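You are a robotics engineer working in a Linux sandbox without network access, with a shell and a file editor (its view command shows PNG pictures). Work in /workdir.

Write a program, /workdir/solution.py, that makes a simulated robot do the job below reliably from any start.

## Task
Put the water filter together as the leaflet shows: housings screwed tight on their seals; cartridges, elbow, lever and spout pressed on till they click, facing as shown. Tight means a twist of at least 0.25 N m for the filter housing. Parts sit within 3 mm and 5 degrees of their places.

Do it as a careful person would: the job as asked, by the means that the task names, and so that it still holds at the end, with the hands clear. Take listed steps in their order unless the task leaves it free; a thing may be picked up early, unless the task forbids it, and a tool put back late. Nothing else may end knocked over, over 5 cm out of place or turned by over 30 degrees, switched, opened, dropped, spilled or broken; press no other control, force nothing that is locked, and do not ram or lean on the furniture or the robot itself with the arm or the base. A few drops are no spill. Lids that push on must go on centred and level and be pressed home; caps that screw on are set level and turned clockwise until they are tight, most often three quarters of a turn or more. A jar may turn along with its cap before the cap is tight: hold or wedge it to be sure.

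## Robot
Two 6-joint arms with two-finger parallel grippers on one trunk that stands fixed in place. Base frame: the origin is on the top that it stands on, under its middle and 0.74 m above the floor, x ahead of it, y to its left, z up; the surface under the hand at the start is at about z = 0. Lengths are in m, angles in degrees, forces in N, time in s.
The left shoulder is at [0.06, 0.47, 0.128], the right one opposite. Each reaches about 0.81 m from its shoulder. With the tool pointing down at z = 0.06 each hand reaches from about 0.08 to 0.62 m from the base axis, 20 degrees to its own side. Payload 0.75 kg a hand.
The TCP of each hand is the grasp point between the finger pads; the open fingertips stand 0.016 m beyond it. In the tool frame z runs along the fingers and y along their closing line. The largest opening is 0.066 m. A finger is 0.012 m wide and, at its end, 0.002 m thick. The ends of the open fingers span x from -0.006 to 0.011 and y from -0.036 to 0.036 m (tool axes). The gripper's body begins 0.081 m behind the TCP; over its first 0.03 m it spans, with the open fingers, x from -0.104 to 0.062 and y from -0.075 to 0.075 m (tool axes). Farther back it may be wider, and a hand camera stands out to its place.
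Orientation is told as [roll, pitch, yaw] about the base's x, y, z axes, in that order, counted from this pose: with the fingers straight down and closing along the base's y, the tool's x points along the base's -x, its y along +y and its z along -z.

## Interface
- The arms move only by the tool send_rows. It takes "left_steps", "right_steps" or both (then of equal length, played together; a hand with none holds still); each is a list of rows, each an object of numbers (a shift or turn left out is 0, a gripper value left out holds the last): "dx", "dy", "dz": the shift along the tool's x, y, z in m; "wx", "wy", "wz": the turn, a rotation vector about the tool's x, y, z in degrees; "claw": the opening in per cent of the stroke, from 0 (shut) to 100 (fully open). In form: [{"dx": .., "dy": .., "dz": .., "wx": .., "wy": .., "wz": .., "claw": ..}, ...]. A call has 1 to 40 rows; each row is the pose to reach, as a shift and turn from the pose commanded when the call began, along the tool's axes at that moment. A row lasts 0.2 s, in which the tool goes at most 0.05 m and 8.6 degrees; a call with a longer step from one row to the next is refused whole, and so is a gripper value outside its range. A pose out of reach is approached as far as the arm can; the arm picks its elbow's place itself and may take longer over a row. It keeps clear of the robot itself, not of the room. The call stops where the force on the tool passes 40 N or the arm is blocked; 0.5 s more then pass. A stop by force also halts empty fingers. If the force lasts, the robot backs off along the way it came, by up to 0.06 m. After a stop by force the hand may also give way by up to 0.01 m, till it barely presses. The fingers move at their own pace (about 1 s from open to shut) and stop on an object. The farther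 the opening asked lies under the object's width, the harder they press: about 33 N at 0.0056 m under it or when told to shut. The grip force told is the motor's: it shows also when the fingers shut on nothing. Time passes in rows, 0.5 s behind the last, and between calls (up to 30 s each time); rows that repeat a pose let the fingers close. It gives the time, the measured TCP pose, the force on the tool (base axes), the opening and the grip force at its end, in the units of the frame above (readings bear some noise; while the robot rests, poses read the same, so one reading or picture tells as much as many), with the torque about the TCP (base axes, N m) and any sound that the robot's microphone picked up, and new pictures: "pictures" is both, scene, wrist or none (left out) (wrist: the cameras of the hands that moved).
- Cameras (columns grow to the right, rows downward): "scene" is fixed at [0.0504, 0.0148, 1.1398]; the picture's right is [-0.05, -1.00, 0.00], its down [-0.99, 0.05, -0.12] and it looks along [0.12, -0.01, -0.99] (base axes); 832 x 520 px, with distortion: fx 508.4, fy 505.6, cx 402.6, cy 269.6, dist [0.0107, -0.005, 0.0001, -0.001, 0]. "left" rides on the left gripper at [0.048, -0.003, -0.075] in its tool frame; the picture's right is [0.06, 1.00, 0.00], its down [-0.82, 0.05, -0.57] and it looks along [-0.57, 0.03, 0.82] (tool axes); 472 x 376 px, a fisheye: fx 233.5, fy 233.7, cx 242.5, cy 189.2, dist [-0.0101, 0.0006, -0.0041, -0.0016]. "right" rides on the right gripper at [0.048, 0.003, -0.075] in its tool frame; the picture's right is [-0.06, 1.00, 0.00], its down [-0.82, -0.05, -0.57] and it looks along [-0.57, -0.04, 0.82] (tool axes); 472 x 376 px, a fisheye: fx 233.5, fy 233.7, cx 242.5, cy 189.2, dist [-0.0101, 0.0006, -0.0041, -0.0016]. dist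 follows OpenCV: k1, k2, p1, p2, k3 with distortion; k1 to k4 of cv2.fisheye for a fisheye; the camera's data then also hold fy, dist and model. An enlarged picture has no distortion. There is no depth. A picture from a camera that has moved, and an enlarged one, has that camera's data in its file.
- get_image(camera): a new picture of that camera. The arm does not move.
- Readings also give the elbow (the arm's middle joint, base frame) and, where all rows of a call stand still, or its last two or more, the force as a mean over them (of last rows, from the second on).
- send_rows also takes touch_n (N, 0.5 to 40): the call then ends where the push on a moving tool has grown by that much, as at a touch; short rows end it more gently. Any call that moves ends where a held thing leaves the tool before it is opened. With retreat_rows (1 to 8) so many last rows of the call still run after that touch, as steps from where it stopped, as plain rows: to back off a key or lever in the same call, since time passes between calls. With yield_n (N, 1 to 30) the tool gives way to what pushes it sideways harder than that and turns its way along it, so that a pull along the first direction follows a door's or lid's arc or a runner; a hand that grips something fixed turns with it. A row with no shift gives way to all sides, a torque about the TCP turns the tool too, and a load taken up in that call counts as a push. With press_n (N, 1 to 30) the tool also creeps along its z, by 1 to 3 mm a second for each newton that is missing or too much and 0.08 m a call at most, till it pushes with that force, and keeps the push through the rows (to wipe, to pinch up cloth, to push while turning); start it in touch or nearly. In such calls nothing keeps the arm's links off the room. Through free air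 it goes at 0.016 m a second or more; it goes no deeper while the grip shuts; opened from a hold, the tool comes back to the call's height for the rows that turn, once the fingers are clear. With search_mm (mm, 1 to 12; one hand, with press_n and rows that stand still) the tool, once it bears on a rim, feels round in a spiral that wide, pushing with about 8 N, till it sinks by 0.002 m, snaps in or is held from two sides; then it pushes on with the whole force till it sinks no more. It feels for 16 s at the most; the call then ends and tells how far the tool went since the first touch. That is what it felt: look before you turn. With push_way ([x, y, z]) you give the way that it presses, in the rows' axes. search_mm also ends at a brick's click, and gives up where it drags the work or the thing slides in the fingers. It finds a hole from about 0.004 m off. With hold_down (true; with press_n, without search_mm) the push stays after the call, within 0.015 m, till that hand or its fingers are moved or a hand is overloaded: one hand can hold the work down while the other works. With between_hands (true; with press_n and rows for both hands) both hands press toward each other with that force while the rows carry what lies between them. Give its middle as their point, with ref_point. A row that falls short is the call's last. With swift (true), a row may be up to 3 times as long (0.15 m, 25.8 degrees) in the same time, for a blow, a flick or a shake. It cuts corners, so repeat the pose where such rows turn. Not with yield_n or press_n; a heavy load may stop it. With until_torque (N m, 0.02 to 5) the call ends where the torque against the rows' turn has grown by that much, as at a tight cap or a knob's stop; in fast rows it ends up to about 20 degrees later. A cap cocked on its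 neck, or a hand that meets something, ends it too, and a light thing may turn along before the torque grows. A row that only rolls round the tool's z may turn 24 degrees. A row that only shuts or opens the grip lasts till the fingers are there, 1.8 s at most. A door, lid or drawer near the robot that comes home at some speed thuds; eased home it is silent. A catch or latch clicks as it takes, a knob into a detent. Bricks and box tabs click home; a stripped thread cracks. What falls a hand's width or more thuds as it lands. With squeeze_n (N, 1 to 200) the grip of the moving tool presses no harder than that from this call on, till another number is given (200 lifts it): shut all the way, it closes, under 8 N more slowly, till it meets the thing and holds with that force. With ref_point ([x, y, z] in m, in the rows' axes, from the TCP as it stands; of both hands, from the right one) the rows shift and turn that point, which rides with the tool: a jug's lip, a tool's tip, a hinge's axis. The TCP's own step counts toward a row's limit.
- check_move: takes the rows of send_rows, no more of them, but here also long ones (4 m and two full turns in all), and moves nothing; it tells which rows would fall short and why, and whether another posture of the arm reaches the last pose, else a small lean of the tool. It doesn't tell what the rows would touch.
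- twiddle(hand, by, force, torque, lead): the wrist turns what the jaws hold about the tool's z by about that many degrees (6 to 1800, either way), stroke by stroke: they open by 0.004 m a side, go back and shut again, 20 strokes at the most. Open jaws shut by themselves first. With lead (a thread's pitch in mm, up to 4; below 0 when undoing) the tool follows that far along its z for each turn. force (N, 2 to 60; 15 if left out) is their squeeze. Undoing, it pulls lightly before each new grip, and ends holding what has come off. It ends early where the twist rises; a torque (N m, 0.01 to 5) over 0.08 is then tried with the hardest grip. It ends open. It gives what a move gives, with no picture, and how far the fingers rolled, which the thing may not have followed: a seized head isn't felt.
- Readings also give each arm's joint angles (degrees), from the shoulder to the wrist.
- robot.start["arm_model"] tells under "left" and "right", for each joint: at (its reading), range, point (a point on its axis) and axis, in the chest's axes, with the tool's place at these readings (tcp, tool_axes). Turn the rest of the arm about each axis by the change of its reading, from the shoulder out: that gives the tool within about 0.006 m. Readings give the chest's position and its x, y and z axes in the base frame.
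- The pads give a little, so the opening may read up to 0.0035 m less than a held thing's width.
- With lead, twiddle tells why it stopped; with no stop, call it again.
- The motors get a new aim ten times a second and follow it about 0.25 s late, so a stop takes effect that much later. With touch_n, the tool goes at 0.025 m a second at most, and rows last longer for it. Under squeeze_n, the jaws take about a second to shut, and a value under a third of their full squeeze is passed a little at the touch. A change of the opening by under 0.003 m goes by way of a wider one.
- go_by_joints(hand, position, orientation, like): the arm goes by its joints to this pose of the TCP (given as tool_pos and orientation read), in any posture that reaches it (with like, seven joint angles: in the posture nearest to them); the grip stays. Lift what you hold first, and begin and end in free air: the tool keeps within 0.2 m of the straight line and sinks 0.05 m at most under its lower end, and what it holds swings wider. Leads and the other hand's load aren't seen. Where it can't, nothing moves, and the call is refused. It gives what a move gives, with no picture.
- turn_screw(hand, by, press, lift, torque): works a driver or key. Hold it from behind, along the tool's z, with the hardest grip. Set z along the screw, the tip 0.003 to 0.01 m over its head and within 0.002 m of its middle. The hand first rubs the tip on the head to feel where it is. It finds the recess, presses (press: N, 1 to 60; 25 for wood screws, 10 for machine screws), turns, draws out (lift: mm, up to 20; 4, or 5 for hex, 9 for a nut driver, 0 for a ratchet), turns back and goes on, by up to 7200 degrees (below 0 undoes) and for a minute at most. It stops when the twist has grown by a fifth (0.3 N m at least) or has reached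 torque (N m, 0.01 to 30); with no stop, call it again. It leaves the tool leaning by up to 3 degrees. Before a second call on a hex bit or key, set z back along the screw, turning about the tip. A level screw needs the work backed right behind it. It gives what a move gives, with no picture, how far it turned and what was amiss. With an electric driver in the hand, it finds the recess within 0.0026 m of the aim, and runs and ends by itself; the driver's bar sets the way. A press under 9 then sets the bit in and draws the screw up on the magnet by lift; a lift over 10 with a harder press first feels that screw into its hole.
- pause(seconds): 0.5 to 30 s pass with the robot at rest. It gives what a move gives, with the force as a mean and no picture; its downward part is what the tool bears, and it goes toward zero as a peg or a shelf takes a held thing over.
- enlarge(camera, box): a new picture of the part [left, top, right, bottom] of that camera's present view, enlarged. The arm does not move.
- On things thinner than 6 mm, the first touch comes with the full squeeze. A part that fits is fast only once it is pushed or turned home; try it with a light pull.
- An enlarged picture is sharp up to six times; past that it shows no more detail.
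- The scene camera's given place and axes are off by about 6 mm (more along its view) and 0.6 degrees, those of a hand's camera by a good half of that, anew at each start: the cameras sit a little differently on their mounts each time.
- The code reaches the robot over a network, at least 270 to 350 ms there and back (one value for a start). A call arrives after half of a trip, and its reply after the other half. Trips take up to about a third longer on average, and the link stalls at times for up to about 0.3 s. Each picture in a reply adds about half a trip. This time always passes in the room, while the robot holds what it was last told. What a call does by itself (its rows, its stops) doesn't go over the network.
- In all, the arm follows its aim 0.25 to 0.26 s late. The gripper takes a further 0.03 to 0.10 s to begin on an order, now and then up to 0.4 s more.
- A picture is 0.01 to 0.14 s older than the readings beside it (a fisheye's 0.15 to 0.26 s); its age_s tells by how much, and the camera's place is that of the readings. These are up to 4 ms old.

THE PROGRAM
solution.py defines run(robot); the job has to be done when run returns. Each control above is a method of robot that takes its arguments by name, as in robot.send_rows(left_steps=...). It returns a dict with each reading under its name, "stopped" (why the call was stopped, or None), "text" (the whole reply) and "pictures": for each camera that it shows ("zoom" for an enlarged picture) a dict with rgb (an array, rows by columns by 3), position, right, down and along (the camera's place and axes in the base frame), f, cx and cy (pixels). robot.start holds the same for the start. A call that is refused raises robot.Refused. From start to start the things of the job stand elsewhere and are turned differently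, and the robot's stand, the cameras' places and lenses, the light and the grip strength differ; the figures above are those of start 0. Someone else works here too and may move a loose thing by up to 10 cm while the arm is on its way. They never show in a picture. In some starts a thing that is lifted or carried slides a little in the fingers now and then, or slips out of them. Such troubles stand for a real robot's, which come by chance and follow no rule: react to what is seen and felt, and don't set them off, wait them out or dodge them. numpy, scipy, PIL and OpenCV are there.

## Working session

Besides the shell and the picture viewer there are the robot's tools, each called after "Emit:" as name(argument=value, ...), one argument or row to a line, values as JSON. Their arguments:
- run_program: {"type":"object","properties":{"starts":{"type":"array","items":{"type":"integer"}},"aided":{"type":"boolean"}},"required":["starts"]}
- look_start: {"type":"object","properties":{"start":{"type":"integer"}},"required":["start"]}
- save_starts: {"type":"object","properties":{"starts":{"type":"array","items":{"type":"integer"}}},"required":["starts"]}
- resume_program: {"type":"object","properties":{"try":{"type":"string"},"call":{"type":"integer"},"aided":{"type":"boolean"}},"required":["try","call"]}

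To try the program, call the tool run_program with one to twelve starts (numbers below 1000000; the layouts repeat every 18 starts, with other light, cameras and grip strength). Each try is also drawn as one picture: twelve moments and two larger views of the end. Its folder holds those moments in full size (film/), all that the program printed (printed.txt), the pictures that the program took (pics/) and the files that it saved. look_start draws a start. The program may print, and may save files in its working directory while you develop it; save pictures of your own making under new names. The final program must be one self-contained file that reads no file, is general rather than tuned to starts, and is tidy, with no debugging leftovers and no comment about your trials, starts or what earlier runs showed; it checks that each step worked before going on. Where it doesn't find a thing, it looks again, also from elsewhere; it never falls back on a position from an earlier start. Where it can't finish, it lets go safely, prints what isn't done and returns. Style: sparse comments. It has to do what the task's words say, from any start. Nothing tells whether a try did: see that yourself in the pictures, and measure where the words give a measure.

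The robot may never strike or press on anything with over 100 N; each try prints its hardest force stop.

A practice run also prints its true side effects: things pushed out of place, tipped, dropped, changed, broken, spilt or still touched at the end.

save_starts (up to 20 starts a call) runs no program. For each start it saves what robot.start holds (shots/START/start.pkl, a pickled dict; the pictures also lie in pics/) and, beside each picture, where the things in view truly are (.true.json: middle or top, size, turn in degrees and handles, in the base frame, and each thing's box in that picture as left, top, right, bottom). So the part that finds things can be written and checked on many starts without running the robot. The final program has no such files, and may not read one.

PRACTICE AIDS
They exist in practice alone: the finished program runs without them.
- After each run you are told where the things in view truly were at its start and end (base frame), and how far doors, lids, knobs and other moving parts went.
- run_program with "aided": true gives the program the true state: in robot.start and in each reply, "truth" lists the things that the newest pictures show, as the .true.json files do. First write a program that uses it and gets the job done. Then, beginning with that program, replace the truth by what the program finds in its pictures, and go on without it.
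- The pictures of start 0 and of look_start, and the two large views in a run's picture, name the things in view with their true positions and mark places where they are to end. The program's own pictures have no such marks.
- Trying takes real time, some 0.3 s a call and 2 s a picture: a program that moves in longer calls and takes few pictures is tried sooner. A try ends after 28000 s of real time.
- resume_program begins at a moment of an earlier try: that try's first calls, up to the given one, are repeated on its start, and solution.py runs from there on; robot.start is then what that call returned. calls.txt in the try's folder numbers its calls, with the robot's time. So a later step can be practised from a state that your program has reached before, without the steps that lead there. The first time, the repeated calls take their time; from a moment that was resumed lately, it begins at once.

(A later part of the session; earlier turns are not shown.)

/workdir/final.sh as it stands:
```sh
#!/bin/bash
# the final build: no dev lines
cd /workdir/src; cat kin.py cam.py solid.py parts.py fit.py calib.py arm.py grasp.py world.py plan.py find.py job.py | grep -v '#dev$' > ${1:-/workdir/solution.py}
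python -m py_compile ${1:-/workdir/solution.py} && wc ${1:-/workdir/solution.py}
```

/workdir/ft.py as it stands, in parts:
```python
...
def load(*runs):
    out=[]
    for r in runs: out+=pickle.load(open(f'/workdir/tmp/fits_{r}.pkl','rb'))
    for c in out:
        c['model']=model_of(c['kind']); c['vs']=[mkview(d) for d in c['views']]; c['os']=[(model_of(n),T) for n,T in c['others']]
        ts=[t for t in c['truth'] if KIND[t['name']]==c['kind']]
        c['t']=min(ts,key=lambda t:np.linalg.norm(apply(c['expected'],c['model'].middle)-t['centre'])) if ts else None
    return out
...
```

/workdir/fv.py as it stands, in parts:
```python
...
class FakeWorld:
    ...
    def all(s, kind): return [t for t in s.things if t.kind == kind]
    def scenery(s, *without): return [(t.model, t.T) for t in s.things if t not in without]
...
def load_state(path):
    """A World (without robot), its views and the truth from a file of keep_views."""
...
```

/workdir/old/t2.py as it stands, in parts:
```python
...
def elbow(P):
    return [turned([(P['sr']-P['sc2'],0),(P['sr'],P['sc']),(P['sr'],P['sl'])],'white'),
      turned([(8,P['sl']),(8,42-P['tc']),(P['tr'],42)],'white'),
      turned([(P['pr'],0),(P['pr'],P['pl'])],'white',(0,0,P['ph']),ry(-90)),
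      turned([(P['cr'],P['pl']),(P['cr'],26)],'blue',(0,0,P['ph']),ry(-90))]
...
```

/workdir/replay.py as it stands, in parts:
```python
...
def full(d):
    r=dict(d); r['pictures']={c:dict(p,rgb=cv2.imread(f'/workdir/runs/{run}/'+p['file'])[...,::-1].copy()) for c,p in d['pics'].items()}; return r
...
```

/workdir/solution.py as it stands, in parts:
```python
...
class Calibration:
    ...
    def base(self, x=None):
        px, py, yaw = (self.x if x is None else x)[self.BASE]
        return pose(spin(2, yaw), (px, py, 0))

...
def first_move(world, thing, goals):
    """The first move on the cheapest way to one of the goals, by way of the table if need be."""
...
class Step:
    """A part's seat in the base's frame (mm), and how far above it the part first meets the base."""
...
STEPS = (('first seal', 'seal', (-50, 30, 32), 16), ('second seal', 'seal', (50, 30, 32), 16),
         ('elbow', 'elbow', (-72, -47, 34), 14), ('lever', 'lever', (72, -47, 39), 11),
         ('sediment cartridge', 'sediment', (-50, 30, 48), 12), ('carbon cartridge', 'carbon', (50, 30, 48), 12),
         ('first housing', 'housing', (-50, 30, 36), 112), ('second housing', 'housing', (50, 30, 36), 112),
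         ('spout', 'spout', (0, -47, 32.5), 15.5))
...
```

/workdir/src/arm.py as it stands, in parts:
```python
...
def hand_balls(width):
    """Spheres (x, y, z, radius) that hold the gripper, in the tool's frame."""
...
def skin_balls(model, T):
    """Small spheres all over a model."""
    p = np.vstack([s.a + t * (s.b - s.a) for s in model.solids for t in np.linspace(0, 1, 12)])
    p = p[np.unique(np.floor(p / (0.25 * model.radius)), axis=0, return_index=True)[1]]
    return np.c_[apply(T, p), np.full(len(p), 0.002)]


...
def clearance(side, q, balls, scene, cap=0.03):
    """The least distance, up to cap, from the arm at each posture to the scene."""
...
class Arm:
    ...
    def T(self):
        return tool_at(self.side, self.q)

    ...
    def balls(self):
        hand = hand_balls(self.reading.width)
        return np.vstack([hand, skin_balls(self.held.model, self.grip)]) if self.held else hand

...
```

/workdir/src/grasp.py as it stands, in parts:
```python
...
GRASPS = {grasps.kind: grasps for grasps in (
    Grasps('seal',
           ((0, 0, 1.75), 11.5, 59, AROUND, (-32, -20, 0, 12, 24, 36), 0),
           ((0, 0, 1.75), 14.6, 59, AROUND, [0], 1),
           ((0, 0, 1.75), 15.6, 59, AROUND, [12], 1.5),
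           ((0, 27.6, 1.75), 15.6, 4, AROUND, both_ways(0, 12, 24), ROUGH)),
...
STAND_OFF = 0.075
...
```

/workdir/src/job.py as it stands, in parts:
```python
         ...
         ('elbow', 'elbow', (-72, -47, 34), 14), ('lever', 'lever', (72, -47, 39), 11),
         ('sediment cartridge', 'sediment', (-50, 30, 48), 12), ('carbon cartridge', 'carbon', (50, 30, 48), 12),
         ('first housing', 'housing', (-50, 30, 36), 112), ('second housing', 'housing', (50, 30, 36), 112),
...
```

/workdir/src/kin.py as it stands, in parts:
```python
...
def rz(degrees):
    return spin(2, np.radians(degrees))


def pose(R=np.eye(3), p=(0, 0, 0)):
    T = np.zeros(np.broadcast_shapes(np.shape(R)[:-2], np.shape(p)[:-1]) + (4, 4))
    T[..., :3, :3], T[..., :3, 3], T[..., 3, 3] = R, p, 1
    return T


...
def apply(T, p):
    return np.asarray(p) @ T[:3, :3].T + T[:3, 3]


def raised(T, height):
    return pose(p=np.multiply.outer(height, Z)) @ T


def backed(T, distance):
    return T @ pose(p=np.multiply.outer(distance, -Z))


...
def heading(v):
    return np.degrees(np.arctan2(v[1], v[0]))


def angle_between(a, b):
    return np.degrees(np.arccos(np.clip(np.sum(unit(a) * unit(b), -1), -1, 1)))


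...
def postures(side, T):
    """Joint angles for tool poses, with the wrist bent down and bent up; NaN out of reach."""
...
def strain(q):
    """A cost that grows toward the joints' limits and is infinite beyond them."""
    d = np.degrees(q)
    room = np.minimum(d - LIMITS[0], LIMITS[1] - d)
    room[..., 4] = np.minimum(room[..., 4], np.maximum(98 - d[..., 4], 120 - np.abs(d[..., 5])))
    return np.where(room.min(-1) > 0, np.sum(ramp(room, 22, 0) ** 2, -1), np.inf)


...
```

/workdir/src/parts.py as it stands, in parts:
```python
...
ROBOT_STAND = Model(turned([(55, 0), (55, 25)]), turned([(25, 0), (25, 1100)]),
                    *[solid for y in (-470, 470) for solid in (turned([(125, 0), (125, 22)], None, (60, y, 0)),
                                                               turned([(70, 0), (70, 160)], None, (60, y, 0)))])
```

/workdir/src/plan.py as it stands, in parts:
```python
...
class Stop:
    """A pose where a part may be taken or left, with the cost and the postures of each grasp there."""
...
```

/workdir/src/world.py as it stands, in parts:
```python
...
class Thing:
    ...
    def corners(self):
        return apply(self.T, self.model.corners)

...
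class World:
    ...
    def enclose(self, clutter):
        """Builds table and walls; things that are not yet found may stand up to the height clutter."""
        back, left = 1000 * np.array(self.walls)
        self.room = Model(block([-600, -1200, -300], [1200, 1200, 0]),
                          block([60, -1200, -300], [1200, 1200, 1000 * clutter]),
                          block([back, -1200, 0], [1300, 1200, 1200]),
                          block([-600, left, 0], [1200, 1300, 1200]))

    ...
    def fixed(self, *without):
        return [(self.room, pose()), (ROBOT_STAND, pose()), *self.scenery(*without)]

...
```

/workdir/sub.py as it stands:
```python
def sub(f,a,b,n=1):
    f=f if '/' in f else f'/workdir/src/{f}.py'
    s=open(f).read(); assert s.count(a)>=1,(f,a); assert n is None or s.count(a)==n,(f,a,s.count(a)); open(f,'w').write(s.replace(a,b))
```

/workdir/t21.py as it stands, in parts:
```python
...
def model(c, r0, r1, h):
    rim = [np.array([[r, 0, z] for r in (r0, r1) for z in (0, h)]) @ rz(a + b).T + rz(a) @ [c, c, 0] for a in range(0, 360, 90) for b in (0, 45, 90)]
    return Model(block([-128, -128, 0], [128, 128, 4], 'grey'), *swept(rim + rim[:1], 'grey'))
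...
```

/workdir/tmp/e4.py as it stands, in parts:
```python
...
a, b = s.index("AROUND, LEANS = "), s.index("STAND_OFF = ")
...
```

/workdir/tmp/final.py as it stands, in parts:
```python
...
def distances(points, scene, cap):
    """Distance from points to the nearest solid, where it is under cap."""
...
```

```bash
cd /workdir && cat > t48.py <<'EOF'
from fv import *
w, views, e = load_state('runs/034_start120/check0154.pkl')
print(w.walls)
el, = w.all('elbow'); print(mm(el.middle), np.round(el.T[:3,:3],2))
T0 = el.T.copy(); g = GRASPS['elbow']
for shift in ([0,0,0],[0.02,-0.006,0],[0.04,-0.012,0],[0.062,-0.019,0]):
  for walls in ((0.74,0.58),(0.8,0.58)):
    w.walls = walls; w.enclose(0)
    el.T = pose(p=shift) @ T0
    s = Stop(w, el, el.T, rough=True)
    c = s.cost['left'].min(1); ok = np.flatnonzero(np.isfinite(c))
    print(shift, walls, len(ok), [(int(k), round(float(c[k]),1)) for k in ok[np.argsort(c[ok])][:8]])
# pure reach
el.T = pose(p=[0.062,-0.019,0]) @ T0
at = el.T @ g.G
q = postures('left', at); st = strain(q).min(0)[:,0]
for k in np.flatnonzero(np.isfinite(st)):
    print(k, mm(g.point[k]), g.cost[k], 'lean %.0f' % angle_between(at[k,0,:3,2], -Z), 'az %.0f' % heading(at[k,0,:3,2]), 'roll %.2f' % at[k,0,2,1], 'strain %.2f' % st[k])
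EOF
python t48.py; ls runs/033_start120/pics | grep -c zoom; python - <<'EOF'
import json,glob,numpy as np,os
# which zooms of the failed try looked at the elbow from near by
for f in sorted(glob.glob('/workdir/runs/033_start120/pics/*_zoom.json')):
    d=json.load(open(f)); p=np.array([0.692,0.217,0.008])-d['position']; z=p@d['along']
    u=d['cx']+d['f']*(p@d['right'])/z; v=d['cy']+d['f']*(p@d['down'])/z
    n=int(os.path.basename(f)[:3])
    if n>150 and n<330 and z>0 and 0<u<2*d['cx'] and 0<v<2*d['cy']: print(n, round(np.linalg.norm(p),2), int(d['f']), int(u), int(v))
EOF
```

```text
(np.float64(0.735), np.float64(0.58))
[632.9, 228.4, 4.5] [[ 0.16  0.01 -0.99]
 [-0.99  0.03 -0.16]
 [ 0.03  1.    0.01]]
[0, 0, 0] (0.74, 0.58) 15 [(96, 3.5), (39, 7.7), (94, 7.7), (76, 8.1), (164, 8.3), (6, 8.5), (149, 9.0), (61, 9.1)]
[0, 0, 0] (0.8, 0.58) 15 [(96, 3.5), (39, 7.7), (94, 7.7), (76, 8.1), (164, 8.3), (6, 8.5), (149, 9.0), (61, 9.1)]
[0.02, -0.006, 0] (0.74, 0.58) 6 [(94, 8.5), (162, 10.1), (8, 10.1), (74, 10.3), (83, 10.5), (151, 12.3)]
[0.02, -0.006, 0] (0.8, 0.58) 6 [(94, 8.2), (83, 10.0), (162, 10.1), (8, 10.1), (74, 10.3), (151, 12.3)]
[0.04, -0.012, 0] (0.74, 0.58) 3 [(162, 12.8), (74, 12.9), (151, 15.4)]
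[0.04, -0.012, 0] (0.8, 0.58) 3 [(162, 10.9), (74, 11.0), (151, 13.2)]
[0.062, -0.019, 0] (0.74, 0.58) 0 []
[0.062, -0.019, 0] (0.8, 0.58) 0 []
10 [-9.0, 0.0, 32.0] 0.1 lean 29 az 6 roll -0.03 strain 1.22
12 [-9.0, 0.0, 32.0] 0.1 lean 37 az 7 roll -0.03 strain 0.41
14 [-9.0, 0.0, 32.0] 0.1 lean 44 az 8 roll -0.03 strain 0.27
16 [-9.0, 0.0, 32.0] 0.1 lean 51 az 8 roll -0.03 strain 0.22
18 [-9.0, 0.0, 32.0] 0.1 lean 59 az 8 roll -0.03 strain 0.23
20 [-9.0, 0.0, 32.0] 0.1 lean 69 az 9 roll -0.03 strain 0.32
22 [-9.0, 0.0, 32.0] 0.1 lean 89 az 9 roll -0.03 strain 0.89
23 [-9.0, 0.0, 32.0] 0.1 lean 89 az 9 roll 0.03 strain 0.96
25 [-9.0, 0.0, 32.0] 0.1 lean 69 az 9 roll 0.03 strain 0.34
27 [-9.0, 0.0, 32.0] 0.1 lean 59 az 8 roll 0.03 strain 0.23
29 [-9.0, 0.0, 32.0] 0.1 lean 51 az 8 roll 0.03 strain 0.22
31 [-9.0, 0.0, 32.0] 0.1 lean 44 az 8 roll 0.03 strain 0.26
33 [-9.0, 0.0, 32.0] 0.1 lean 37 az 7 roll 0.03 strain 0.38
35 [-9.0, 0.0, 32.0] 0.1 lean 29 az 6 roll 0.03 strain 0.95
47 [-1.0, 0.0, 31.0] 0.0 lean 91 az -36 roll -1.00 strain 0.65
49 [-1.0, 0.0, 31.0] 0.0 lean 90 az -21 roll -1.00 strain 0.57
51 [-1.0, 0.0, 31.0] 0.0 lean 90 az -6 roll -1.00 strain 0.67
54 [-1.0, 0.0, 31.0] 0.0 lean 90 az -6 roll 1.00 strain 0.68
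56 [-1.0, 0.0, 31.0] 0.0 lean 90 az -21 roll 1.00 strain 0.57
58 [-1.0, 0.0, 31.0] 0.0 lean 91 az -36 roll 1.00 strain 0.64
117 [0.0, 0.0, 17.0] 3.0 lean 62 az -64 roll -0.88 strain 0.86
135 [0.0, 0.0, 17.0] 3.0 lean 62 az -64 roll 0.88 strain 0.77
176 [0.0, 0.0, 8.0] 4.0 lean 39 az 7 roll -0.03 strain 1.22
179 [0.0, 0.0, 8.0] 4.0 lean 39 az 7 roll 0.03 strain 1.02
382
156 0.79 802 409 735
166 0.79 801 412 737
180 0.79 812 412 742
199 0.75 661 481 594
203 0.54 409 355 296
208 0.78 317 92 471
211 0.91 269 218 563
216 0.33 1257 267 213
219 0.42 1267 286 255
222 0.38 1273 264 185
227 0.76 536 215 641
231 0.56 470 153 310
236 0.81 384 297 542
240 0.72 254 339 436
247 0.97 724 264 566
255 0.36 1286 317 236
258 0.41 1267 237 209
261 0.41 1286 164 217
266 0.78 619 331 634
270 0.51 386 361 302
274 0.84 400 440 444
282 0.71 288 62 414
303 0.58 470 211 553
308 0.82 434 87 489
318 0.48 418 365 215
326 0.83 1288 30 1168
329 0.82 1282 157 1180
```

```bash
cd /workdir && cat > t49.py <<'EOF'
from fv import *
w, views, e = load_state('runs/034_start120/check0154.pkl')
el, = w.all('elbow'); T0 = el.T.copy(); g = GRASPS['elbow']
print('lowest', mm(el.corners[:,2].min()))
for dz in (0, 0.0035):
    el.T = pose(p=[0.062,-0.019,dz]) @ T0
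    s = Stop(w, el, el.T, rough=True)
    c = s.cost['left'].min(1); ok = np.flatnonzero(np.isfinite(c))
    print(dz, len(ok), [(int(k), round(float(c[k]),1)) for k in ok[np.argsort(c[ok])][:8]])
    for k in (10,12,14,16,31,33,35):
        at = el.T @ g.G[k,0]
        tools = np.array([at, raised(at, .04), raised(at, .02), backed(at, STAND_OFF), backed(at, STAND_OFF / 2)])
        q = postures('left', tools)[0]; balls = hand_balls(g.opening[k]); tips = balls[:,3] < 0.004; sc = w.fixed(el)
        print('  ', k, 'strain', np.round(strain(q),1), 'swing %.2f' % np.abs(q-q[0]).max(), 'body', mm(clearance('left', q[0], balls[~tips], sc)), 'tips', mm(clearance('left', q[0], balls[tips], sc)), 'way', mm(clearance('left', q[1:], balls, sc)), 'part', mm(clearance('left', q[[0,4]], balls, [(el.model, el.T)])))
EOF
python t49.py
```

```text
lowest -3.4
0 0 []
   10 strain [1.2 1.6 1.3 0.1 0.4] swing 0.24 body 11.3 tips -2.4 way [11.3, 11.3, 9.4, 5.0] part [10.5, 27.9]
   12 strain [0.4 0.3 0.3 0.  0.1] swing 0.24 body 10.1 tips -2.8 way [14.5, 14.9, -9.3, -4.0] part [10.5, 27.7]
   14 strain [0.3 0.1 0.2 0.  0. ] swing 0.25 body 1.7 tips -3.1 way [10.3, 10.7, -16.1, -9.4] part [10.5, 27.6]
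   16 strain [0.2 0.1 0.1 0.  0. ] swing 0.27 body -14.9 tips -3.3 way [7.8, -5.0, -12.9, -14.3] part [10.5, 27.7]
   31 strain [0.3 0.1 0.2 0.  0. ] swing 0.25 body -28.8 tips -2.2 way [-28.6, -29.3, 5.2, -26.0] part [10.5, 27.6]
   33 strain [0.4 0.2 0.3 0.  0.1] swing 0.23 body -30.0 tips -2.0 way [-22.8, -30.5, 13.6, -17.9] part [10.5, 27.7]
   35 strain [0.9 1.1 1.  0.1 0.3] swing 0.23 body -30.2 tips -1.7 way [-3.4, -21.9, 23.5, -10.2] part [10.5, 27.9]
0.0035 1 [(10, 3.0)]
   10 strain [1.2 1.6 1.3 0.1 0.4] swing 0.24 body 11.3 tips 1.1 way [11.3, 11.3, 11.9, 5.0] part [10.5, 27.9]
   12 strain [0.4 0.3 0.3 0.  0.1] swing 0.23 body 13.6 tips 0.7 way [14.5, 14.5, -6.8, -4.1] part [10.5, 27.7]
   14 strain [0.3 0.1 0.2 0.  0. ] swing 0.25 body 1.7 tips 0.4 way [10.2, 10.7, -16.1, -9.5] part [10.5, 27.6]
   16 strain [0.2 0.1 0.1 0.  0. ] swing 0.26 body -12.4 tips 0.2 way [7.8, -2.3, -12.9, -13.4] part [10.5, 27.7]
   31 strain [0.2 0.1 0.2 0.  0. ] swing 0.24 body -28.8 tips 1.3 way [-28.7, -29.3, 7.6, -24.5] part [10.5, 27.6]
   33 strain [0.4 0.2 0.3 0.  0.1] swing 0.23 body -30.0 tips 1.5 way [-20.4, -30.5, 16.1, -17.9] part [10.5, 27.7]
   35 strain [0.9 1.1 1.  0.1 0.3] swing 0.23 body -30.3 tips 1.8 way [0.0, -19.2, 26.9, -7.3] part [10.5, 27.9]
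```

```bash
cd /workdir && python - <<'EOF'
from sub import sub
sub('plan', "    stops = [Stop(world, thing, thing.T, rough=True), *goals]\n",
"    sunk = max(0, -thing.corners[:, 2].min())  # an error of measurement, which the table shares\n    stops = [Stop(world, thing, raised(thing.T, sunk), rough=True), *goals]\n")
EOF
cat > t50.py <<'EOF'
from fv import *
import fv; fv.VERBOSE = False
runs = sorted(glob.glob('runs/026_start*') + glob.glob('runs/025_start*') + glob.glob('runs/024_start*') + glob.glob('runs/034_start*'), reverse=True)
by = {}
for r in runs:
    fs = sorted(glob.glob(r + '/check*.pkl'))
    if fs: by.setdefault(int(r.split('start')[1]) % 18, fs[0])
part = int(sys.argv[1]); rng = np.random.default_rng(part)
for k, f in sorted(by.items())[part::2]:
    try: w, views, e = load_state(f)
    except Exception as x: print(k, 'skip', x); continue
    for t in [t for t in w.things if t.kind in ('elbow', 'lever', 'sediment', 'carbon', 'housing') and t.seat is None]:
        T0 = t.T.copy(); low = t.corners[:, 2].min(); n = a = b = 0; bad = []
        flat = [(x.model, x.T) for x in w.all('tray')]
        scene = [(ROBOT_STAND, pose()), *w.scenery(t)]
        for _ in range(60):
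            T = pose(p=rz(rng.uniform(0, 360)) @ X * rng.uniform(0.04, 0.1) - low * Z) @ T0
            balls = skin_balls(t.model, T)[:, :3]
            if distances(balls, scene, np.full(len(balls), 0.03)).min() < 0.01 or (balls[:, :2].max(0) > np.subtract(w.walls, 0.025)).any(): continue
            ok = [any(np.isfinite(c).any() for c in Stop(w, t, raised(T, dz), rough=True).cost.values()) for dz in ((0, -0.0035) if t.kind in ('elbow', 'lever') else (0,))]
            n += 1; a += not ok[0]; b += not ok[-1]
            if not ok[0]: bad.append(np.round(apply(T, t.model.middle)[:2], 2).tolist())
            if n == (8 if t.kind in ('elbow', 'lever') else 3): break
        print(k, t.kind, n, a, b, bad, flush=True)
EOF
export OMP_NUM_THREADS=1 OPENBLAS_NUM_THREADS=1; (timeout 400 python t50.py 0 > tmp/b0.txt 2>&1 & timeout 400 python t50.py 1 > tmp/b1.txt 2>&1; wait); cat tmp/b0.txt tmp/b1.txt | awk '{n[$2]+=$3; a[$2]+=$4; b[$2]+=$5} $4>0||$5>0{print} END{for(k in n) print k, "n", n[k], "no grasp now", a[k], "before", b[k]}'; cut -d' ' -f1 tmp/b0.txt tmp/b1.txt | sort -nu | tr '\n' ' '
```

```text
2 elbow 8 2 3 [[0.57, 0.38], [0.55, 0.37]]
12 elbow 8 2 2 [[0.65, 0.14], [0.67, 0.2]]
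14 elbow 8 1 1 [[0.5, 0.02]]
sediment n 38 no grasp now 0 before 0
carbon n 45 no grasp now 0 before 0
elbow n 121 no grasp now 5 before 6
lever n 114 no grasp now 0 before 0
housing n 84 no grasp now 0 before 0
0 1 2 3 4 5 6 7 8 9 10 11 12 13 14 15 16 17 
```

```bash
cd /workdir && cat > t51.py <<'EOF'
from fv import *
w, views, e = load_state('runs/034_start120/check0154.pkl')
el, = w.all('elbow'); el.T = pose(p=[0.062,-0.019,0]) @ el.T
step = Step(*STEPS[2]); seat = w.calibration.base() @ step.seat
goals = [Stop(w, el, seat @ pose(rz(a)), step.entry + 0.02, (1.5 + abs(a) / 180) * (a != 0)) for a in range(-180, 180, 30)]
m = first_move(w, el, goals); print(m and (m.side, m.row, round(m.cost, 1), m.end in goals))
EOF
python t51.py && ./final.sh && awk 'length>120' solution.py | wc -l; grep -nE 'note\(|snap\(|truth|keep_views|dev_|#dev|open\(|pickle' solution.py; diff solution.py old/final_033.py; md5sum solution.py; cp solution.py old/final_035.py; cp -r src old/src_035
```

```text
('left', np.int64(10), np.float64(5.6), True)
  2132  13484 106493 /workdir/solution.py
0
1189,1190c1189
<     sunk = max(0, -thing.corners[:, 2].min())  # an error of measurement, which the table shares
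<     stops = [Stop(world, thing, raised(thing.T, sunk), rough=True), *goals]
---
>     stops = [Stop(world, thing, thing.T, rough=True), *goals]
f5373071c7a23ba6a09e1ecc4006a224  solution.py
```

Emit:
run_program(
  starts=[128,129,130,131,132,133,134,135,136,137,138,139],
  aided=false,
)

```text
start 128: the program ran to its end; ended at 1439 s after 673 calls; force stops 0; side effects: none; picture: runs/035_start128/film.png
truly, at the start (base frame, m): water filter foot middle [0.272, 0.096, 0.03], turned 2.0 degrees; filter seal middle [0.278, 0.456, 0.015], turned 86.0 degrees; filter seal middle [0.27, 0.346, 0.015], turned 86.0 degrees; inlet elbow middle [0.493, 0.431, 0.013], turned 21.0 degrees; flow lever middle [0.336, -0.04, 0.012], turned 84.0 degrees; sediment cartridge middle [0.418, 0.41, 0.054], turned 18.0 degrees; carbon cartridge middle [0.188, 0.349, 0.05], turned -102.0 degrees; filter housing middle [0.349, -0.156, 0.076], turned 121.0 degrees; filter housing middle [0.259, -0.304, 0.076], turned -152.0 degrees; filter spout middle [0.409, -0.23, 0.088], turned -93.0 degrees; grey housing tray middle [0.345, -0.228, 0.01], turned -93.0 degrees; grey cartridge tray middle [0.349, 0.396, 0.01], turned -94.0 degrees; filter leaflet middle [0.606, 0.141, 0.133], turned -90.0 degrees
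truly, at the end (base frame, m): water filter foot middle [0.273, 0.098, 0.03], turned 2.0 degrees; filter seal middle [0.322, 0.13, 0.034], turned 45.0 degrees; filter seal middle [0.221, 0.125, 0.034], turned 42.0 degrees; inlet elbow middle [0.194, 0.048, 0.055], turned 1.0 degrees; flow lever middle [0.347, 0.039, 0.052], turned 2.0 degrees; sediment cartridge middle [0.222, 0.126, 0.099], turned -46.0 degrees; carbon cartridge middle [0.322, 0.129, 0.098], turned -110.0 degrees; filter housing middle [0.222, 0.126, 0.108], turned 159.0 degrees; filter housing middle [0.322, 0.129, 0.108], turned 170.0 degrees; filter spout middle [0.276, 0.023, 0.117], turned 2.0 degrees; grey cartridge tray middle [0.35, 0.394, 0.01], turned -95.0 degrees
The filter is put together.

start 129: the program ran to its end; ended at 1336 s after 639 calls; force stops 0; side effects: none; picture: runs/035_start129/film.png
truly, at the start (base frame, m): water filter foot middle [0.336, -0.035, 0.03], turned -92.0 degrees; filter seal middle [0.282, 0.335, 0.015], turned 90.0 degrees; filter seal middle [0.282, 0.225, 0.015], turned 90.0 degrees; inlet elbow middle [0.478, 0.006, 0.008], turned -83.0 degrees; flow lever middle [0.18, -0.128, 0.012], turned 95.0 degrees; sediment cartridge middle [0.423, 0.373, 0.054], turned -43.0 degrees; carbon cartridge middle [0.038, 0.233, 0.05], turned 116.0 degrees; filter housing middle [0.467, -0.165, 0.072], turned 13.0 degrees; filter housing middle [0.265, -0.31, 0.076], turned 12.0 degrees; filter spout middle [0.409, -0.385, 0.088], turned -81.0 degrees; grey cartridge tray middle [0.357, 0.28, 0.01], turned -90.0 degrees; filter leaflet middle [0.625, -0.04, 0.133], turned -90.0 degrees; grey housing tray middle [0.345, -0.395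, 0.01], turned -81.0 degrees
truly, at the end (base frame, m): water filter foot middle [0.337, -0.035, 0.03], turned -92.0 degrees; filter seal middle [0.365, -0.086, 0.034], turned 42.0 degrees; filter seal middle [0.369, 0.013, 0.034], turned 89.0 degrees; inlet elbow middle [0.293, 0.048, 0.055], turned -92.0 degrees; flow lever middle [0.273, -0.105, 0.052], turned -92.0 degrees; sediment cartridge middle [0.369, 0.014, 0.098], turned -78.0 degrees; carbon cartridge middle [0.365, -0.086, 0.098], turned 33.0 degrees; filter housing middle [0.369, 0.014, 0.108], turned 30.0 degrees; filter housing middle [0.365, -0.086, 0.108], turned 18.0 degrees; filter spout middle [0.262, -0.032, 0.117], turned -92.0 degrees; grey housing tray middle [0.345, -0.396, 0.01], turned -81.0 degrees; grey cartridge tray middle [0.357, 0.28, 0.01], turned -90.0 degrees
The filter is put together.

start 130: the program ran to its end; ended at 1513 s after 741 calls; force stops 0; side effects: none; picture: runs/035_start130/film.png
truly, at the start (base frame, m): water filter foot middle [0.315, -0.034, 0.03], turned -92.0 degrees; filter seal middle [0.202, 0.372, 0.015], turned 88.0 degrees; filter seal middle [0.198, 0.262, 0.015], turned 88.0 degrees; inlet elbow middle [0.302, 0.192, 0.013], turned -176.0 degrees; flow lever middle [0.19, -0.354, 0.016], turned 163.0 degrees; sediment cartridge middle [0.461, 0.338, 0.05], turned 107.0 degrees; carbon cartridge middle [0.179, 0.051, 0.05], turned 107.0 degrees; filter housing middle [0.489, -0.298, 0.072], turned -104.0 degrees; filter housing middle [0.215, -0.22, 0.076], turned 57.0 degrees; filter spout middle [0.351, -0.314, 0.088], turned -93.0 degrees; filter leaflet middle [0.575, 0.01, 0.133], turned -90.0 degrees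; grey housing tray middle [0.286, -0.31, 0.01], turned -93.0 degrees; grey cartridge tray middle [0.275, 0.314, 0.01], turned -92.0 degrees
truly, at the end (base frame, m): water filter foot middle [0.323, -0.041, 0.03], turned -97.0 degrees; filter seal middle [0.347, -0.095, 0.034], turned 155.0 degrees; filter seal middle [0.359, 0.004, 0.034], turned 72.0 degrees; inlet elbow middle [0.286, 0.045, 0.055], turned -97.0 degrees; flow lever middle [0.253, -0.105, 0.052], turned -97.0 degrees; sediment cartridge middle [0.359, 0.005, 0.098], turned 64.0 degrees; carbon cartridge middle [0.347, -0.095, 0.099], turned 79.0 degrees; filter housing middle [0.359, 0.005, 0.108], turned -78.0 degrees; filter housing middle [0.347, -0.095, 0.108], turned 27.0 degrees; filter spout middle [0.249, -0.032, 0.117], turned -97.0 degrees; grey cartridge tray middle [0.267, 0.316, 0.01], turned -94.0 degrees; grey housing tray middle [0.286, -0.311, 0.01], turned -93.0 degrees
first seal: the fingers missed the seal
The filter is put together.

start 131: the program ran to its end; ended at 1644 s after 773 calls; force stops 0; side effects: none; picture: runs/035_start131/film.png
truly, at the start (base frame, m): water filter foot middle [0.24, 0.062, 0.03], turned -91.0 degrees; filter seal middle [0.22, 0.38, 0.015], turned 90.0 degrees; filter seal middle [0.22, 0.27, 0.015], turned 90.0 degrees; inlet elbow middle [0.377, 0.036, 0.008], turned 48.0 degrees; flow lever middle [0.23, -0.117, 0.012], turned 146.0 degrees; sediment cartridge middle [0.365, 0.384, 0.054], turned -39.0 degrees; carbon cartridge middle [0.366, 0.523, 0.05], turned 116.0 degrees; filter housing middle [0.394, -0.055, 0.072], turned -130.0 degrees; filter housing middle [0.359, -0.409, 0.076], turned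 138.0 degrees; filter spout middle [0.333, -0.308, 0.088], turned -90.0 degrees; grey cartridge tray middle [0.295, 0.325, 0.01], turned -90.0 degrees; filter leaflet middle [0.575, 0.01, 0.133], turned -90.0 degrees; grey housing tray middle [0.268, -0.309, 0.01], turned -90.0 degrees
truly, at the end (base frame, m): water filter foot middle [0.24, 0.062, 0.03], turned -90.0 degrees; filter seal middle [0.269, 0.012, 0.034], turned 56.0 degrees; filter seal middle [0.27, 0.112, 0.034], turned 77.0 degrees; inlet elbow middle [0.193, 0.143, 0.055], turned -90.0 degrees; flow lever middle [0.178, -0.01, 0.052], turned -90.0 degrees; sediment cartridge middle [0.27, 0.112, 0.099], turned -87.0 degrees; carbon cartridge middle [0.27, 0.012, 0.099], turned 42.0 degrees; filter housing middle [0.27, 0.112, 0.108], turned -142.0 degrees; filter housing middle [0.27, 0.012, 0.108], turned 176.0 degrees; filter spout middle [0.165, 0.061, 0.117], turned -88.0 degrees; grey cartridge tray middle [0.295, 0.325, 0.01], turned -90.0 degrees; grey housing tray middle [0.267, -0.309, 0.01], turned -90.0 degrees
spout: the spout slipped out of the fingers
spout: the left arm was stopped in row 1 (right hand): the held thing left the tool; the commanded pose is now the measured one
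The filter is put together.

start 132: the program ran to its end; ended at 1775 s after 822 calls; force stops 0; side effects: none; picture: runs/035_start132/film.png
truly, at the start (base frame, m): water filter foot middle [0.419, -0.07, 0.03], turned -87.0 degrees; filter seal middle [0.254, 0.368, 0.015], turned 90.0 degrees; filter seal middle [0.254, 0.258, 0.015], turned 90.0 degrees; inlet elbow middle [0.381, 0.318, 0.012], turned -155.0 degrees; flow lever middle [0.521, -0.417, 0.012], turned -160.0 degrees; sediment cartridge middle [0.119, 0.112, 0.05], turned -67.0 degrees; carbon cartridge middle [0.296, -0.002, 0.05], turned 99.0 degrees; filter housing middle [0.214, -0.145, 0.072], turned -106.0 degrees; filter housing middle [0.385, -0.288, 0.076], turned -169.0 degrees; filter spout middle [0.391, -0.355, 0.088], turned -92.0 degrees; grey housing tray middle [0.326, -0.353, 0.01], turned -92.0 degrees; filter leaflet middle [0.624, -0.061, 0.133], turned -90.0 degrees; grey cartridge tray middle [0.329, 0.312, 0.01], turned -90.0 degrees
truly, at the end (base frame, m): water filter foot middle [0.418, -0.07, 0.03], turned -86.0 degrees; filter seal middle [0.451, -0.119, 0.034], turned 0.0 degrees; filter seal middle [0.445, -0.019, 0.034], turned 61.0 degrees; inlet elbow middle [0.366, 0.008, 0.055], turned -88.0 degrees; flow lever middle [0.361, -0.146, 0.052], turned -86.0 degrees; sediment cartridge middle [0.445, -0.019, 0.098], turned -109.0 degrees; carbon cartridge middle [0.451, -0.119, 0.098], turned 71.0 degrees; filter housing middle [0.445, -0.018, 0.108], turned -93.0 degrees; filter housing middle [0.451, -0.118, 0.108], turned -144.0 degrees; filter spout middle [0.343, -0.075, 0.117], turned -86.0 degrees; grey housing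 tray middle [0.325, -0.353, 0.01], turned -92.0 degrees; grey cartridge tray middle [0.329, 0.312, 0.01], turned -90.0 degrees
second seal: the seal is not where it was
sediment cartridge: no sediment can be brought to its place
The filter is put together.

start 133: the program ran to its end; ended at 1410 s after 670 calls; force stops 0; side effects: none; picture: runs/035_start133/film.png
truly, at the start (base frame, m): water filter foot middle [0.225, -0.078, 0.03], turned 114.0 degrees; filter seal middle [0.229, 0.286, 0.015], turned 96.0 degrees; filter seal middle [0.241, 0.176, 0.015], turned 96.0 degrees; inlet elbow middle [0.375, 0.02, 0.008], turned -81.0 degrees; flow lever middle [0.415, -0.074, 0.012], turned 129.0 degrees; sediment cartridge middle [0.093, 0.273, 0.05], turned -16.0 degrees; carbon cartridge middle [0.378, 0.212, 0.054], turned -98.0 degrees; filter housing middle [0.304, -0.303, 0.076], turned -133.0 degrees; filter housing middle [0.405, -0.225, 0.072], turned -118.0 degrees; filter spout middle [0.36, -0.405, 0.088], turned -90.0 degrees; grey cartridge tray middle [0.31, 0.239, 0.01], turned -84.0 degrees; filter leaflet middle [0.576, -0.1, 0.133], turned -90.0 degrees; grey housing tray middle [0.295, -0.405, 0.01], turned -90.0 degrees
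truly, at the end (base frame, m): water filter foot middle [0.225, -0.078, 0.03], turned 114.0 degrees; filter seal middle [0.177, -0.045, 0.034], turned 73.0 degrees; filter seal middle [0.218, -0.136, 0.034], turned 47.0 degrees; inlet elbow middle [0.301, -0.133, 0.055], turned 114.0 degrees; flow lever middle [0.252, 0.012, 0.052], turned 114.0 degrees; sediment cartridge middle [0.218, -0.136, 0.098], turned -100.0 degrees; carbon cartridge middle [0.177, -0.045, 0.098], turned -138.0 degrees; filter housing middle [0.177, -0.045, 0.108], turned -129.0 degrees; filter housing middle [0.218, -0.136, 0.108], turned -100.0 degrees; filter spout middle [0.293, -0.048, 0.117], turned 113.0 degrees; grey housing tray middle [0.295, -0.405, 0.01], turned -90.0 degrees; grey cartridge tray middle [0.31, 0.239, 0.01], turned -84.0 degrees
elbow: the fingers missed the elbow
The filter is put together.

start 134: the program ran to its end; ended at 1334 s after 639 calls; force stops 0; side effects: none; picture: runs/035_start134/film.png
truly, at the start (base frame, m): water filter foot middle [0.304, 0.089, 0.03], turned 38.0 degrees; filter seal middle [0.271, 0.445, 0.015], turned 92.0 degrees; filter seal middle [0.274, 0.335, 0.015], turned 92.0 degrees; inlet elbow middle [0.438, 0.43, 0.012], turned 167.0 degrees; flow lever middle [0.204, -0.356, 0.016], turned -96.0 degrees; sediment cartridge middle [0.383, 0.411, 0.054], turned -119.0 degrees; carbon cartridge middle [0.359, 0.341, 0.054], turned -108.0 degrees; filter housing middle [0.419, -0.087, 0.072], turned -176.0 degrees; filter housing middle [0.314, -0.367, 0.076], turned 13.0 degrees; filter spout middle [0.384, -0.273, 0.088], turned -83.0 degrees; grey housing tray middle [0.32, -0.281, 0.01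], turned -83.0 degrees; grey cartridge tray middle [0.347, 0.392, 0.01], turned -88.0 degrees; filter leaflet middle [0.61, 0.027, 0.133], turned -93.0 degrees
truly, at the end (base frame, m): water filter foot middle [0.304, 0.09, 0.03], turned 38.0 degrees; filter seal middle [0.324, 0.144, 0.034], turned 48.0 degrees; filter seal middle [0.246, 0.082, 0.034], turned 60.0 degrees; inlet elbow middle [0.269, 0.003, 0.055], turned 38.0 degrees; flow lever middle [0.398, 0.086, 0.052], turned 39.0 degrees; sediment cartridge middle [0.246, 0.082, 0.098], turned -172.0 degrees; carbon cartridge middle [0.325, 0.144, 0.099], turned -135.0 degrees; filter housing middle [0.246, 0.082, 0.108], turned 168.0 degrees; filter housing middle [0.325, 0.144, 0.108], turned 24.0 degrees; filter spout middle [0.35, 0.031, 0.117], turned 38.0 degrees; grey cartridge tray middle [0.344, 0.391, 0.01], turned -88.0 degrees; grey housing tray middle [0.318, -0.282, 0.01], turned -83.0 degrees
lever: the lever is not where it was
The filter is put together.

start 135: the program ran to its end; ended at 1414 s after 677 calls; force stops 0; side effects: none; picture: runs/035_start135/film.png
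truly, at the start (base frame, m): water filter foot middle [0.244, 0.02, 0.03], turned 110.0 degrees; filter seal middle [0.194, 0.366, 0.015], turned 96.0 degrees; filter seal middle [0.206, 0.257, 0.015], turned 96.0 degrees; inlet elbow middle [0.279, 0.2, 0.016], turned 60.0 degrees; flow lever middle [0.332, -0.212, 0.016], turned -25.0 degrees; sediment cartridge middle [0.37, 0.426, 0.054], turned 176.0 degrees; carbon cartridge middle [0.274, 0.378, 0.054], turned -177.0 degrees; filter housing middle [0.521, -0.268, 0.072], turned 177.0 degrees; filter housing middle [0.301, -0.406, 0.076], turned 45.0 degrees; filter spout middle [0.333, -0.309, 0.088], turned -91.0 degrees; filter leaflet middle [0.558, 0.011, 0.133], turned -94.0 degrees; grey cartridge tray middle [0.274, 0.32, 0.01], turned -84.0 degrees; grey housing tray middle [0.268, -0.308, 0.01], turned -91.0 degrees
truly, at the end (base frame, m): water filter foot middle [0.244, 0.02, 0.03], turned 110.0 degrees; filter seal middle [0.198, 0.057, 0.034], turned 79.0 degrees; filter seal middle [0.232, -0.038, 0.034], turned 91.0 degrees; inlet elbow middle [0.315, -0.04, 0.055], turned 109.0 degrees; flow lever middle [0.277, 0.109, 0.052], turned 110.0 degrees; sediment cartridge middle [0.232, -0.037, 0.098], turned 107.0 degrees; carbon cartridge middle [0.198, 0.057, 0.098], turned 140.0 degrees; filter housing middle [0.232, -0.037, 0.108], turned -170.0 degrees; filter housing middle [0.198, 0.057, 0.108], turned 58.0 degrees; filter spout middle [0.314, 0.046, 0.117], turned 110.0 degrees; grey cartridge tray middle [0.272, 0.323, 0.01], turned -84.0 degrees; grey housing tray middle [0.268, -0.308, 0.01], turned -91.0 degrees
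The filter is put together.

start 136: the program ran to its end; ended at 1313 s after 653 calls; force stops 0; side effects: none; picture: runs/035_start136/film.png
truly, at the start (base frame, m): water filter foot middle [0.371, 0.102, 0.03], turned 7.0 degrees; filter seal middle [0.248, 0.414, 0.015], turned 94.0 degrees; filter seal middle [0.255, 0.304, 0.015], turned 94.0 degrees; inlet elbow middle [0.547, 0.362, 0.008], turned 23.0 degrees; flow lever middle [0.195, 0.162, 0.012], turned -64.0 degrees; sediment cartridge middle [0.428, 0.453, 0.054], turned -46.0 degrees; carbon cartridge middle [0.407, 0.573, 0.05], turned 97.0 degrees; filter housing middle [0.4, -0.043, 0.072], turned -117.0 degrees; filter housing middle [0.337, -0.219, 0.076], turned 173.0 degrees; filter spout middle [0.389, -0.296, 0.088], turned -85.0 degrees; grey housing tray middle [0.324, -0.302, 0.01], turned -85.0 degrees; grey cartridge tray middle [0.326, 0.364, 0.01], turned -86.0 degrees
truly, at the end (base frame, m): water filter foot middle [0.371, 0.102, 0.03], turned 7.0 degrees; filter seal middle [0.417, 0.137, 0.034], turned 69.0 degrees; filter seal middle [0.318, 0.126, 0.034], turned 75.0 degrees; inlet elbow middle [0.296, 0.046, 0.055], turned 6.0 degrees; flow lever middle [0.45, 0.049, 0.052], turned 7.0 degrees; sediment cartridge middle [0.318, 0.126, 0.098], turned -110.0 degrees; carbon cartridge middle [0.417, 0.138, 0.098], turned 31.0 degrees; filter housing middle [0.318, 0.126, 0.108], turned -90.0 degrees; filter housing middle [0.417, 0.137, 0.108], turned 125.0 degrees; filter spout middle [0.379, 0.028, 0.117], turned 7.0 degrees; grey cartridge tray middle [0.326, 0.364, 0.01], turned -86.0 degrees; grey housing tray middle [0.323, -0.302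, 0.01], turned -86.0 degrees
The filter is put together.

start 137: the program ran to its end; ended at 1625 s after 756 calls; force stops 0; side effects: none; picture: runs/035_start137/film.png
truly, at the start (base frame, m): water filter foot middle [0.387, 0.112, 0.03], turned 175.0 degrees; filter seal middle [0.265, 0.428, 0.015], turned 90.0 degrees; filter seal middle [0.265, 0.318, 0.015], turned 90.0 degrees; inlet elbow middle [0.347, 0.311, 0.012], turned -33.0 degrees; flow lever middle [0.117, -0.065, 0.012], turned -94.0 degrees; sediment cartridge middle [0.628, 0.366, 0.05], turned 39.0 degrees; carbon cartridge middle [0.191, 0.045, 0.05], turned -92.0 degrees; filter housing middle [0.221, -0.204, 0.076], turned 178.0 degrees; filter housing middle [0.245, -0.33, 0.076], turned -129.0 degrees; filter spout middle [0.373, -0.291, 0.088], turned -100.0 degrees; grey housing tray middle [0.31, -0.28, 0.01], turned -100.0 degrees; grey cartridge tray middle [0.34, 0.372, 0.01], turned -90.0 degrees; filter leaflet middle [0.625, 0.06, 0.133], turned -90.0 degrees
truly, at the end (base frame, m): water filter foot middle [0.387, 0.112, 0.03], turned 175.0 degrees; filter seal middle [0.335, 0.087, 0.034], turned 39.0 degrees; filter seal middle [0.435, 0.078, 0.034], turned 99.0 degrees; inlet elbow middle [0.472, 0.152, 0.055], turned 174.0 degrees; flow lever middle [0.321, 0.18, 0.052], turned 175.0 degrees; sediment cartridge middle [0.435, 0.079, 0.098], turned 6.0 degrees; carbon cartridge middle [0.335, 0.087, 0.099], turned -70.0 degrees; filter housing middle [0.435, 0.078, 0.108], turned -152.0 degrees; filter housing middle [0.335, 0.087, 0.108], turned -53.0 degrees; filter spout middle [0.393, 0.187, 0.117], turned 176.0 degrees; grey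 cartridge tray middle [0.34, 0.372, 0.01], turned -90.0 degrees; grey housing tray middle [0.308, -0.28, 0.01], turned -100.0 degrees
lever: the lever is not where it was
The filter is put together.

start 138: the program ran to its end; ended at 1427 s after 708 calls; force stops 0; side effects: none; picture: runs/035_start138/film.png
truly, at the start (base frame, m): water filter foot middle [0.283, -0.063, 0.03], turned -96.0 degrees; filter seal middle [0.243, 0.302, 0.015], turned 93.0 degrees; filter seal middle [0.249, 0.192, 0.015], turned 93.0 degrees; inlet elbow middle [0.63, 0.236, 0.008], turned -80.0 degrees; flow lever middle [0.311, -0.326, 0.016], turned 108.0 degrees; sediment cartridge middle [0.394, 0.323, 0.054], turned -136.0 degrees; carbon cartridge middle [0.539, 0.161, 0.05], turned 94.0 degrees; filter housing middle [0.467, -0.08, 0.072], turned 13.0 degrees; filter housing middle [0.435, -0.213, 0.072], turned -168.0 degrees; filter spout middle [0.41, -0.405, 0.088], turned -90.0 degrees; grey cartridge tray middle [0.321, 0.251, 0.01], turned -87.0 degrees; filter leaflet middle [0.617, -0.143, 0.133], turned -91.0 degrees; grey housing tray middle [0.345, -0.405, 0.01], turned -90.0 degrees
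truly, at the end (base frame, m): water filter foot middle [0.287, -0.066, 0.03], turned -99.0 degrees; filter seal middle [0.31, -0.12, 0.034], turned 39.0 degrees; filter seal middle [0.324, -0.021, 0.034], turned 81.0 degrees; inlet elbow middle [0.253, 0.021, 0.055], turned -98.0 degrees; flow lever middle [0.216, -0.128, 0.052], turned -99.0 degrees; sediment cartridge middle [0.324, -0.021, 0.098], turned -174.0 degrees; carbon cartridge middle [0.309, -0.12, 0.099], turned 53.0 degrees; filter housing middle [0.31, -0.12, 0.108], turned 54.0 degrees; filter housing middle [0.324, -0.021, 0.108], turned -159.0 degrees; filter spout middle [0.213, -0.055, 0.117], turned -98.0 degrees; grey housing tray middle [0.345, -0.405, 0.01], turned -90.0 degrees; grey cartridge tray middle [0.321, 0.251, 0.01], turned -87.0 degrees
The filter is put together.

start 139: the program ran to its end; ended at 1646 s after 784 calls; force stops 0; side effects: none; picture: runs/035_start139/film.png
truly, at the start (base frame, m): water filter foot middle [0.335, 0.051, 0.03], turned -95.0 degrees; filter seal middle [0.27, 0.43, 0.015], turned 90.0 degrees; filter seal middle [0.27, 0.32, 0.015], turned 90.0 degrees; inlet elbow middle [0.482, 0.138, 0.008], turned -154.0 degrees; flow lever middle [0.206, 0.039, 0.012], turned 61.0 degrees; sediment cartridge middle [0.59, 0.338, 0.05], turned 112.0 degrees; carbon cartridge middle [0.319, 0.57, 0.05], turned -108.0 degrees; filter housing middle [0.329, -0.352, 0.076], turned -153.0 degrees; filter housing middle [0.156, -0.113, 0.072], turned 64.0 degrees; filter spout middle [0.421, -0.255, 0.088], turned -93.0 degrees; grey cartridge tray middle [0.345, 0.375, 0.01], turned -90.0 degrees; grey housing tray middle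 [0.357, -0.252, 0.01], turned -93.0 degrees
truly, at the end (base frame, m): water filter foot middle [0.335, 0.052, 0.03], turned -94.0 degrees; filter seal middle [0.362, 0.0, 0.034], turned 23.0 degrees; filter seal middle [0.369, 0.099, 0.034], turned 67.0 degrees; inlet elbow middle [0.295, 0.136, 0.055], turned -94.0 degrees; flow lever middle [0.269, -0.016, 0.052], turned -94.0 degrees; sediment cartridge middle [0.369, 0.099, 0.098], turned 76.0 degrees; carbon cartridge middle [0.362, 0.0, 0.098], turned 158.0 degrees; filter housing middle [0.362, -0.001, 0.108], turned -122.0 degrees; filter housing middle [0.369, 0.099, 0.108], turned 81.0 degrees; filter spout middle [0.261, 0.056, 0.117], turned -92.0 degrees; grey cartridge tray middle [0.345, 0.375, 0.01], turned -90.0 degrees
first housing: the housing slipped out of the fingers
spout: out of the right arm's reach
The filter is put together.
```

```bash
cd /workdir; md5sum solution.py old/final_035.py runs/035_start139/solution.py; python - <<'EOF'
import numpy as np
# true end poses of run 035: base(x,y,yaw) elbow(x,y,z,yaw) lever spout | sediment carbon housing housing seal seal (x,y,z), in mm
D = {
128:[(273,98,2),(194,48,55,1),(347,39,52,2),(276,23,117,2),(222,126,99),(322,129,98),(222,126,108),(322,129,108),(221,125,34),(322,130,34)],
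129:[(337,-35,-92),(293,48,55,-92),(273,-105,52,-92),(262,-32,117,-92),(369,14,98),(365,-86,98),(369,14,108),(365,-86,108),(369,13,34),(365,-86,34)],
130:[(323,-41,-97),(286,45,55,-97),(253,-105,52,-97),(249,-32,117,-97),(359,5,98),(347,-95,99),(359,5,108),(347,-95,108),(359,4,34),(347,-95,34)],
131:[(240,62,-90),(193,143,55,-90),(178,-10,52,-90),(165,61,117,-88),(270,112,99),(270,12,99),(270,112,108),(270,12,108),(270,112,34),(269,12,34)],
132:[(418,-70,-86),(366,8,55,-88),(361,-146,52,-86),(343,-75,117,-86),(445,-19,98),(451,-119,98),(445,-18,108),(451,-118,108),(445,-19,34),(451,-119,34)],
133:[(225,-78,114),(301,-133,55,114),(252,12,52,114),(293,-48,117,113),(218,-136,98),(177,-45,98),(218,-136,108),(177,-45,108),(218,-136,34),(177,-45,34)],
134:[(304,90,38),(269,3,55,38),(398,86,52,39),(350,31,117,38),(246,82,98),(325,144,99),(246,82,108),(325,144,108),(246,82,34),(324,144,34)],
135:[(244,20,110),(315,-40,55,109),(277,109,52,110),(314,46,117,110),(232,-37,98),(198,57,98),(232,-37,108),(198,57,108),(232,-38,34),(198,57,34)],
136:[(371,102,7),(296,46,55,6),(450,49,52,7),(379,28,117,7),(318,126,98),(417,138,98),(318,126,108),(417,137,108),(318,126,34),(417,137,34)],
137:[(387,112,175),(472,152,55,174),(321,180,52,175),(393,187,117,176),(435,79,98),(335,87,99),(435,78,108),(335,87,108),(435,78,34),(335,87,34)],
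138:[(287,-66,-99),(253,21,55,-98),(216,-128,52,-99),(213,-55,117,-98),(324,-21,98),(309,-120,99),(324,-21,108),(310,-120,108),(324,-21,34),(310,-120,34)],
139:[(335,52,-94),(295,136,55,-94),(269,-16,52,-94),(261,56,117,-92),(369,99,98),(362,0,98),(369,99,108),(362,-1,108),(369,99,34),(362,0,34)]}
want = [(-81,-47,55),(72,-61.5,52),(0,-74.5,117),(-50,30,98),(50,30,98),(-50,30,108),(50,30,108),(-50,30,34),(50,30,34)]
for k, (b, *ps) in D.items():
    a = np.radians(b[2]); R = np.array([[np.cos(a), np.sin(a)], [-np.sin(a), np.cos(a)]])
    off = [np.linalg.norm(np.r_[R @ np.subtract(p[:2], b[:2]), p[2]] - w) for p, w in zip(ps, want)]
    print(k, 'worst %.1f mm' % max(off), 'worst turn', max(abs(p[3] - b[2]) for p in ps[:3]))
EOF
```

```text
f5373071c7a23ba6a09e1ecc4006a224  solution.py
f5373071c7a23ba6a09e1ecc4006a224  old/final_035.py
f5373071c7a23ba6a09e1ecc4006a224  runs/035_start139/solution.py
128 worst 1.6 mm worst turn 1
129 worst 1.0 mm worst turn 0
130 worst 1.3 mm worst turn 0
131 worst 1.1 mm worst turn 2
132 worst 1.3 mm worst turn 2
133 worst 0.8 mm worst turn 1
134 worst 1.1 mm worst turn 1
135 worst 1.2 mm worst turn 1
136 worst 1.1 mm worst turn 1
137 worst 1.5 mm worst turn 1
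138 worst 1.2 mm worst turn 1
139 worst 1.2 mm worst turn 2
```

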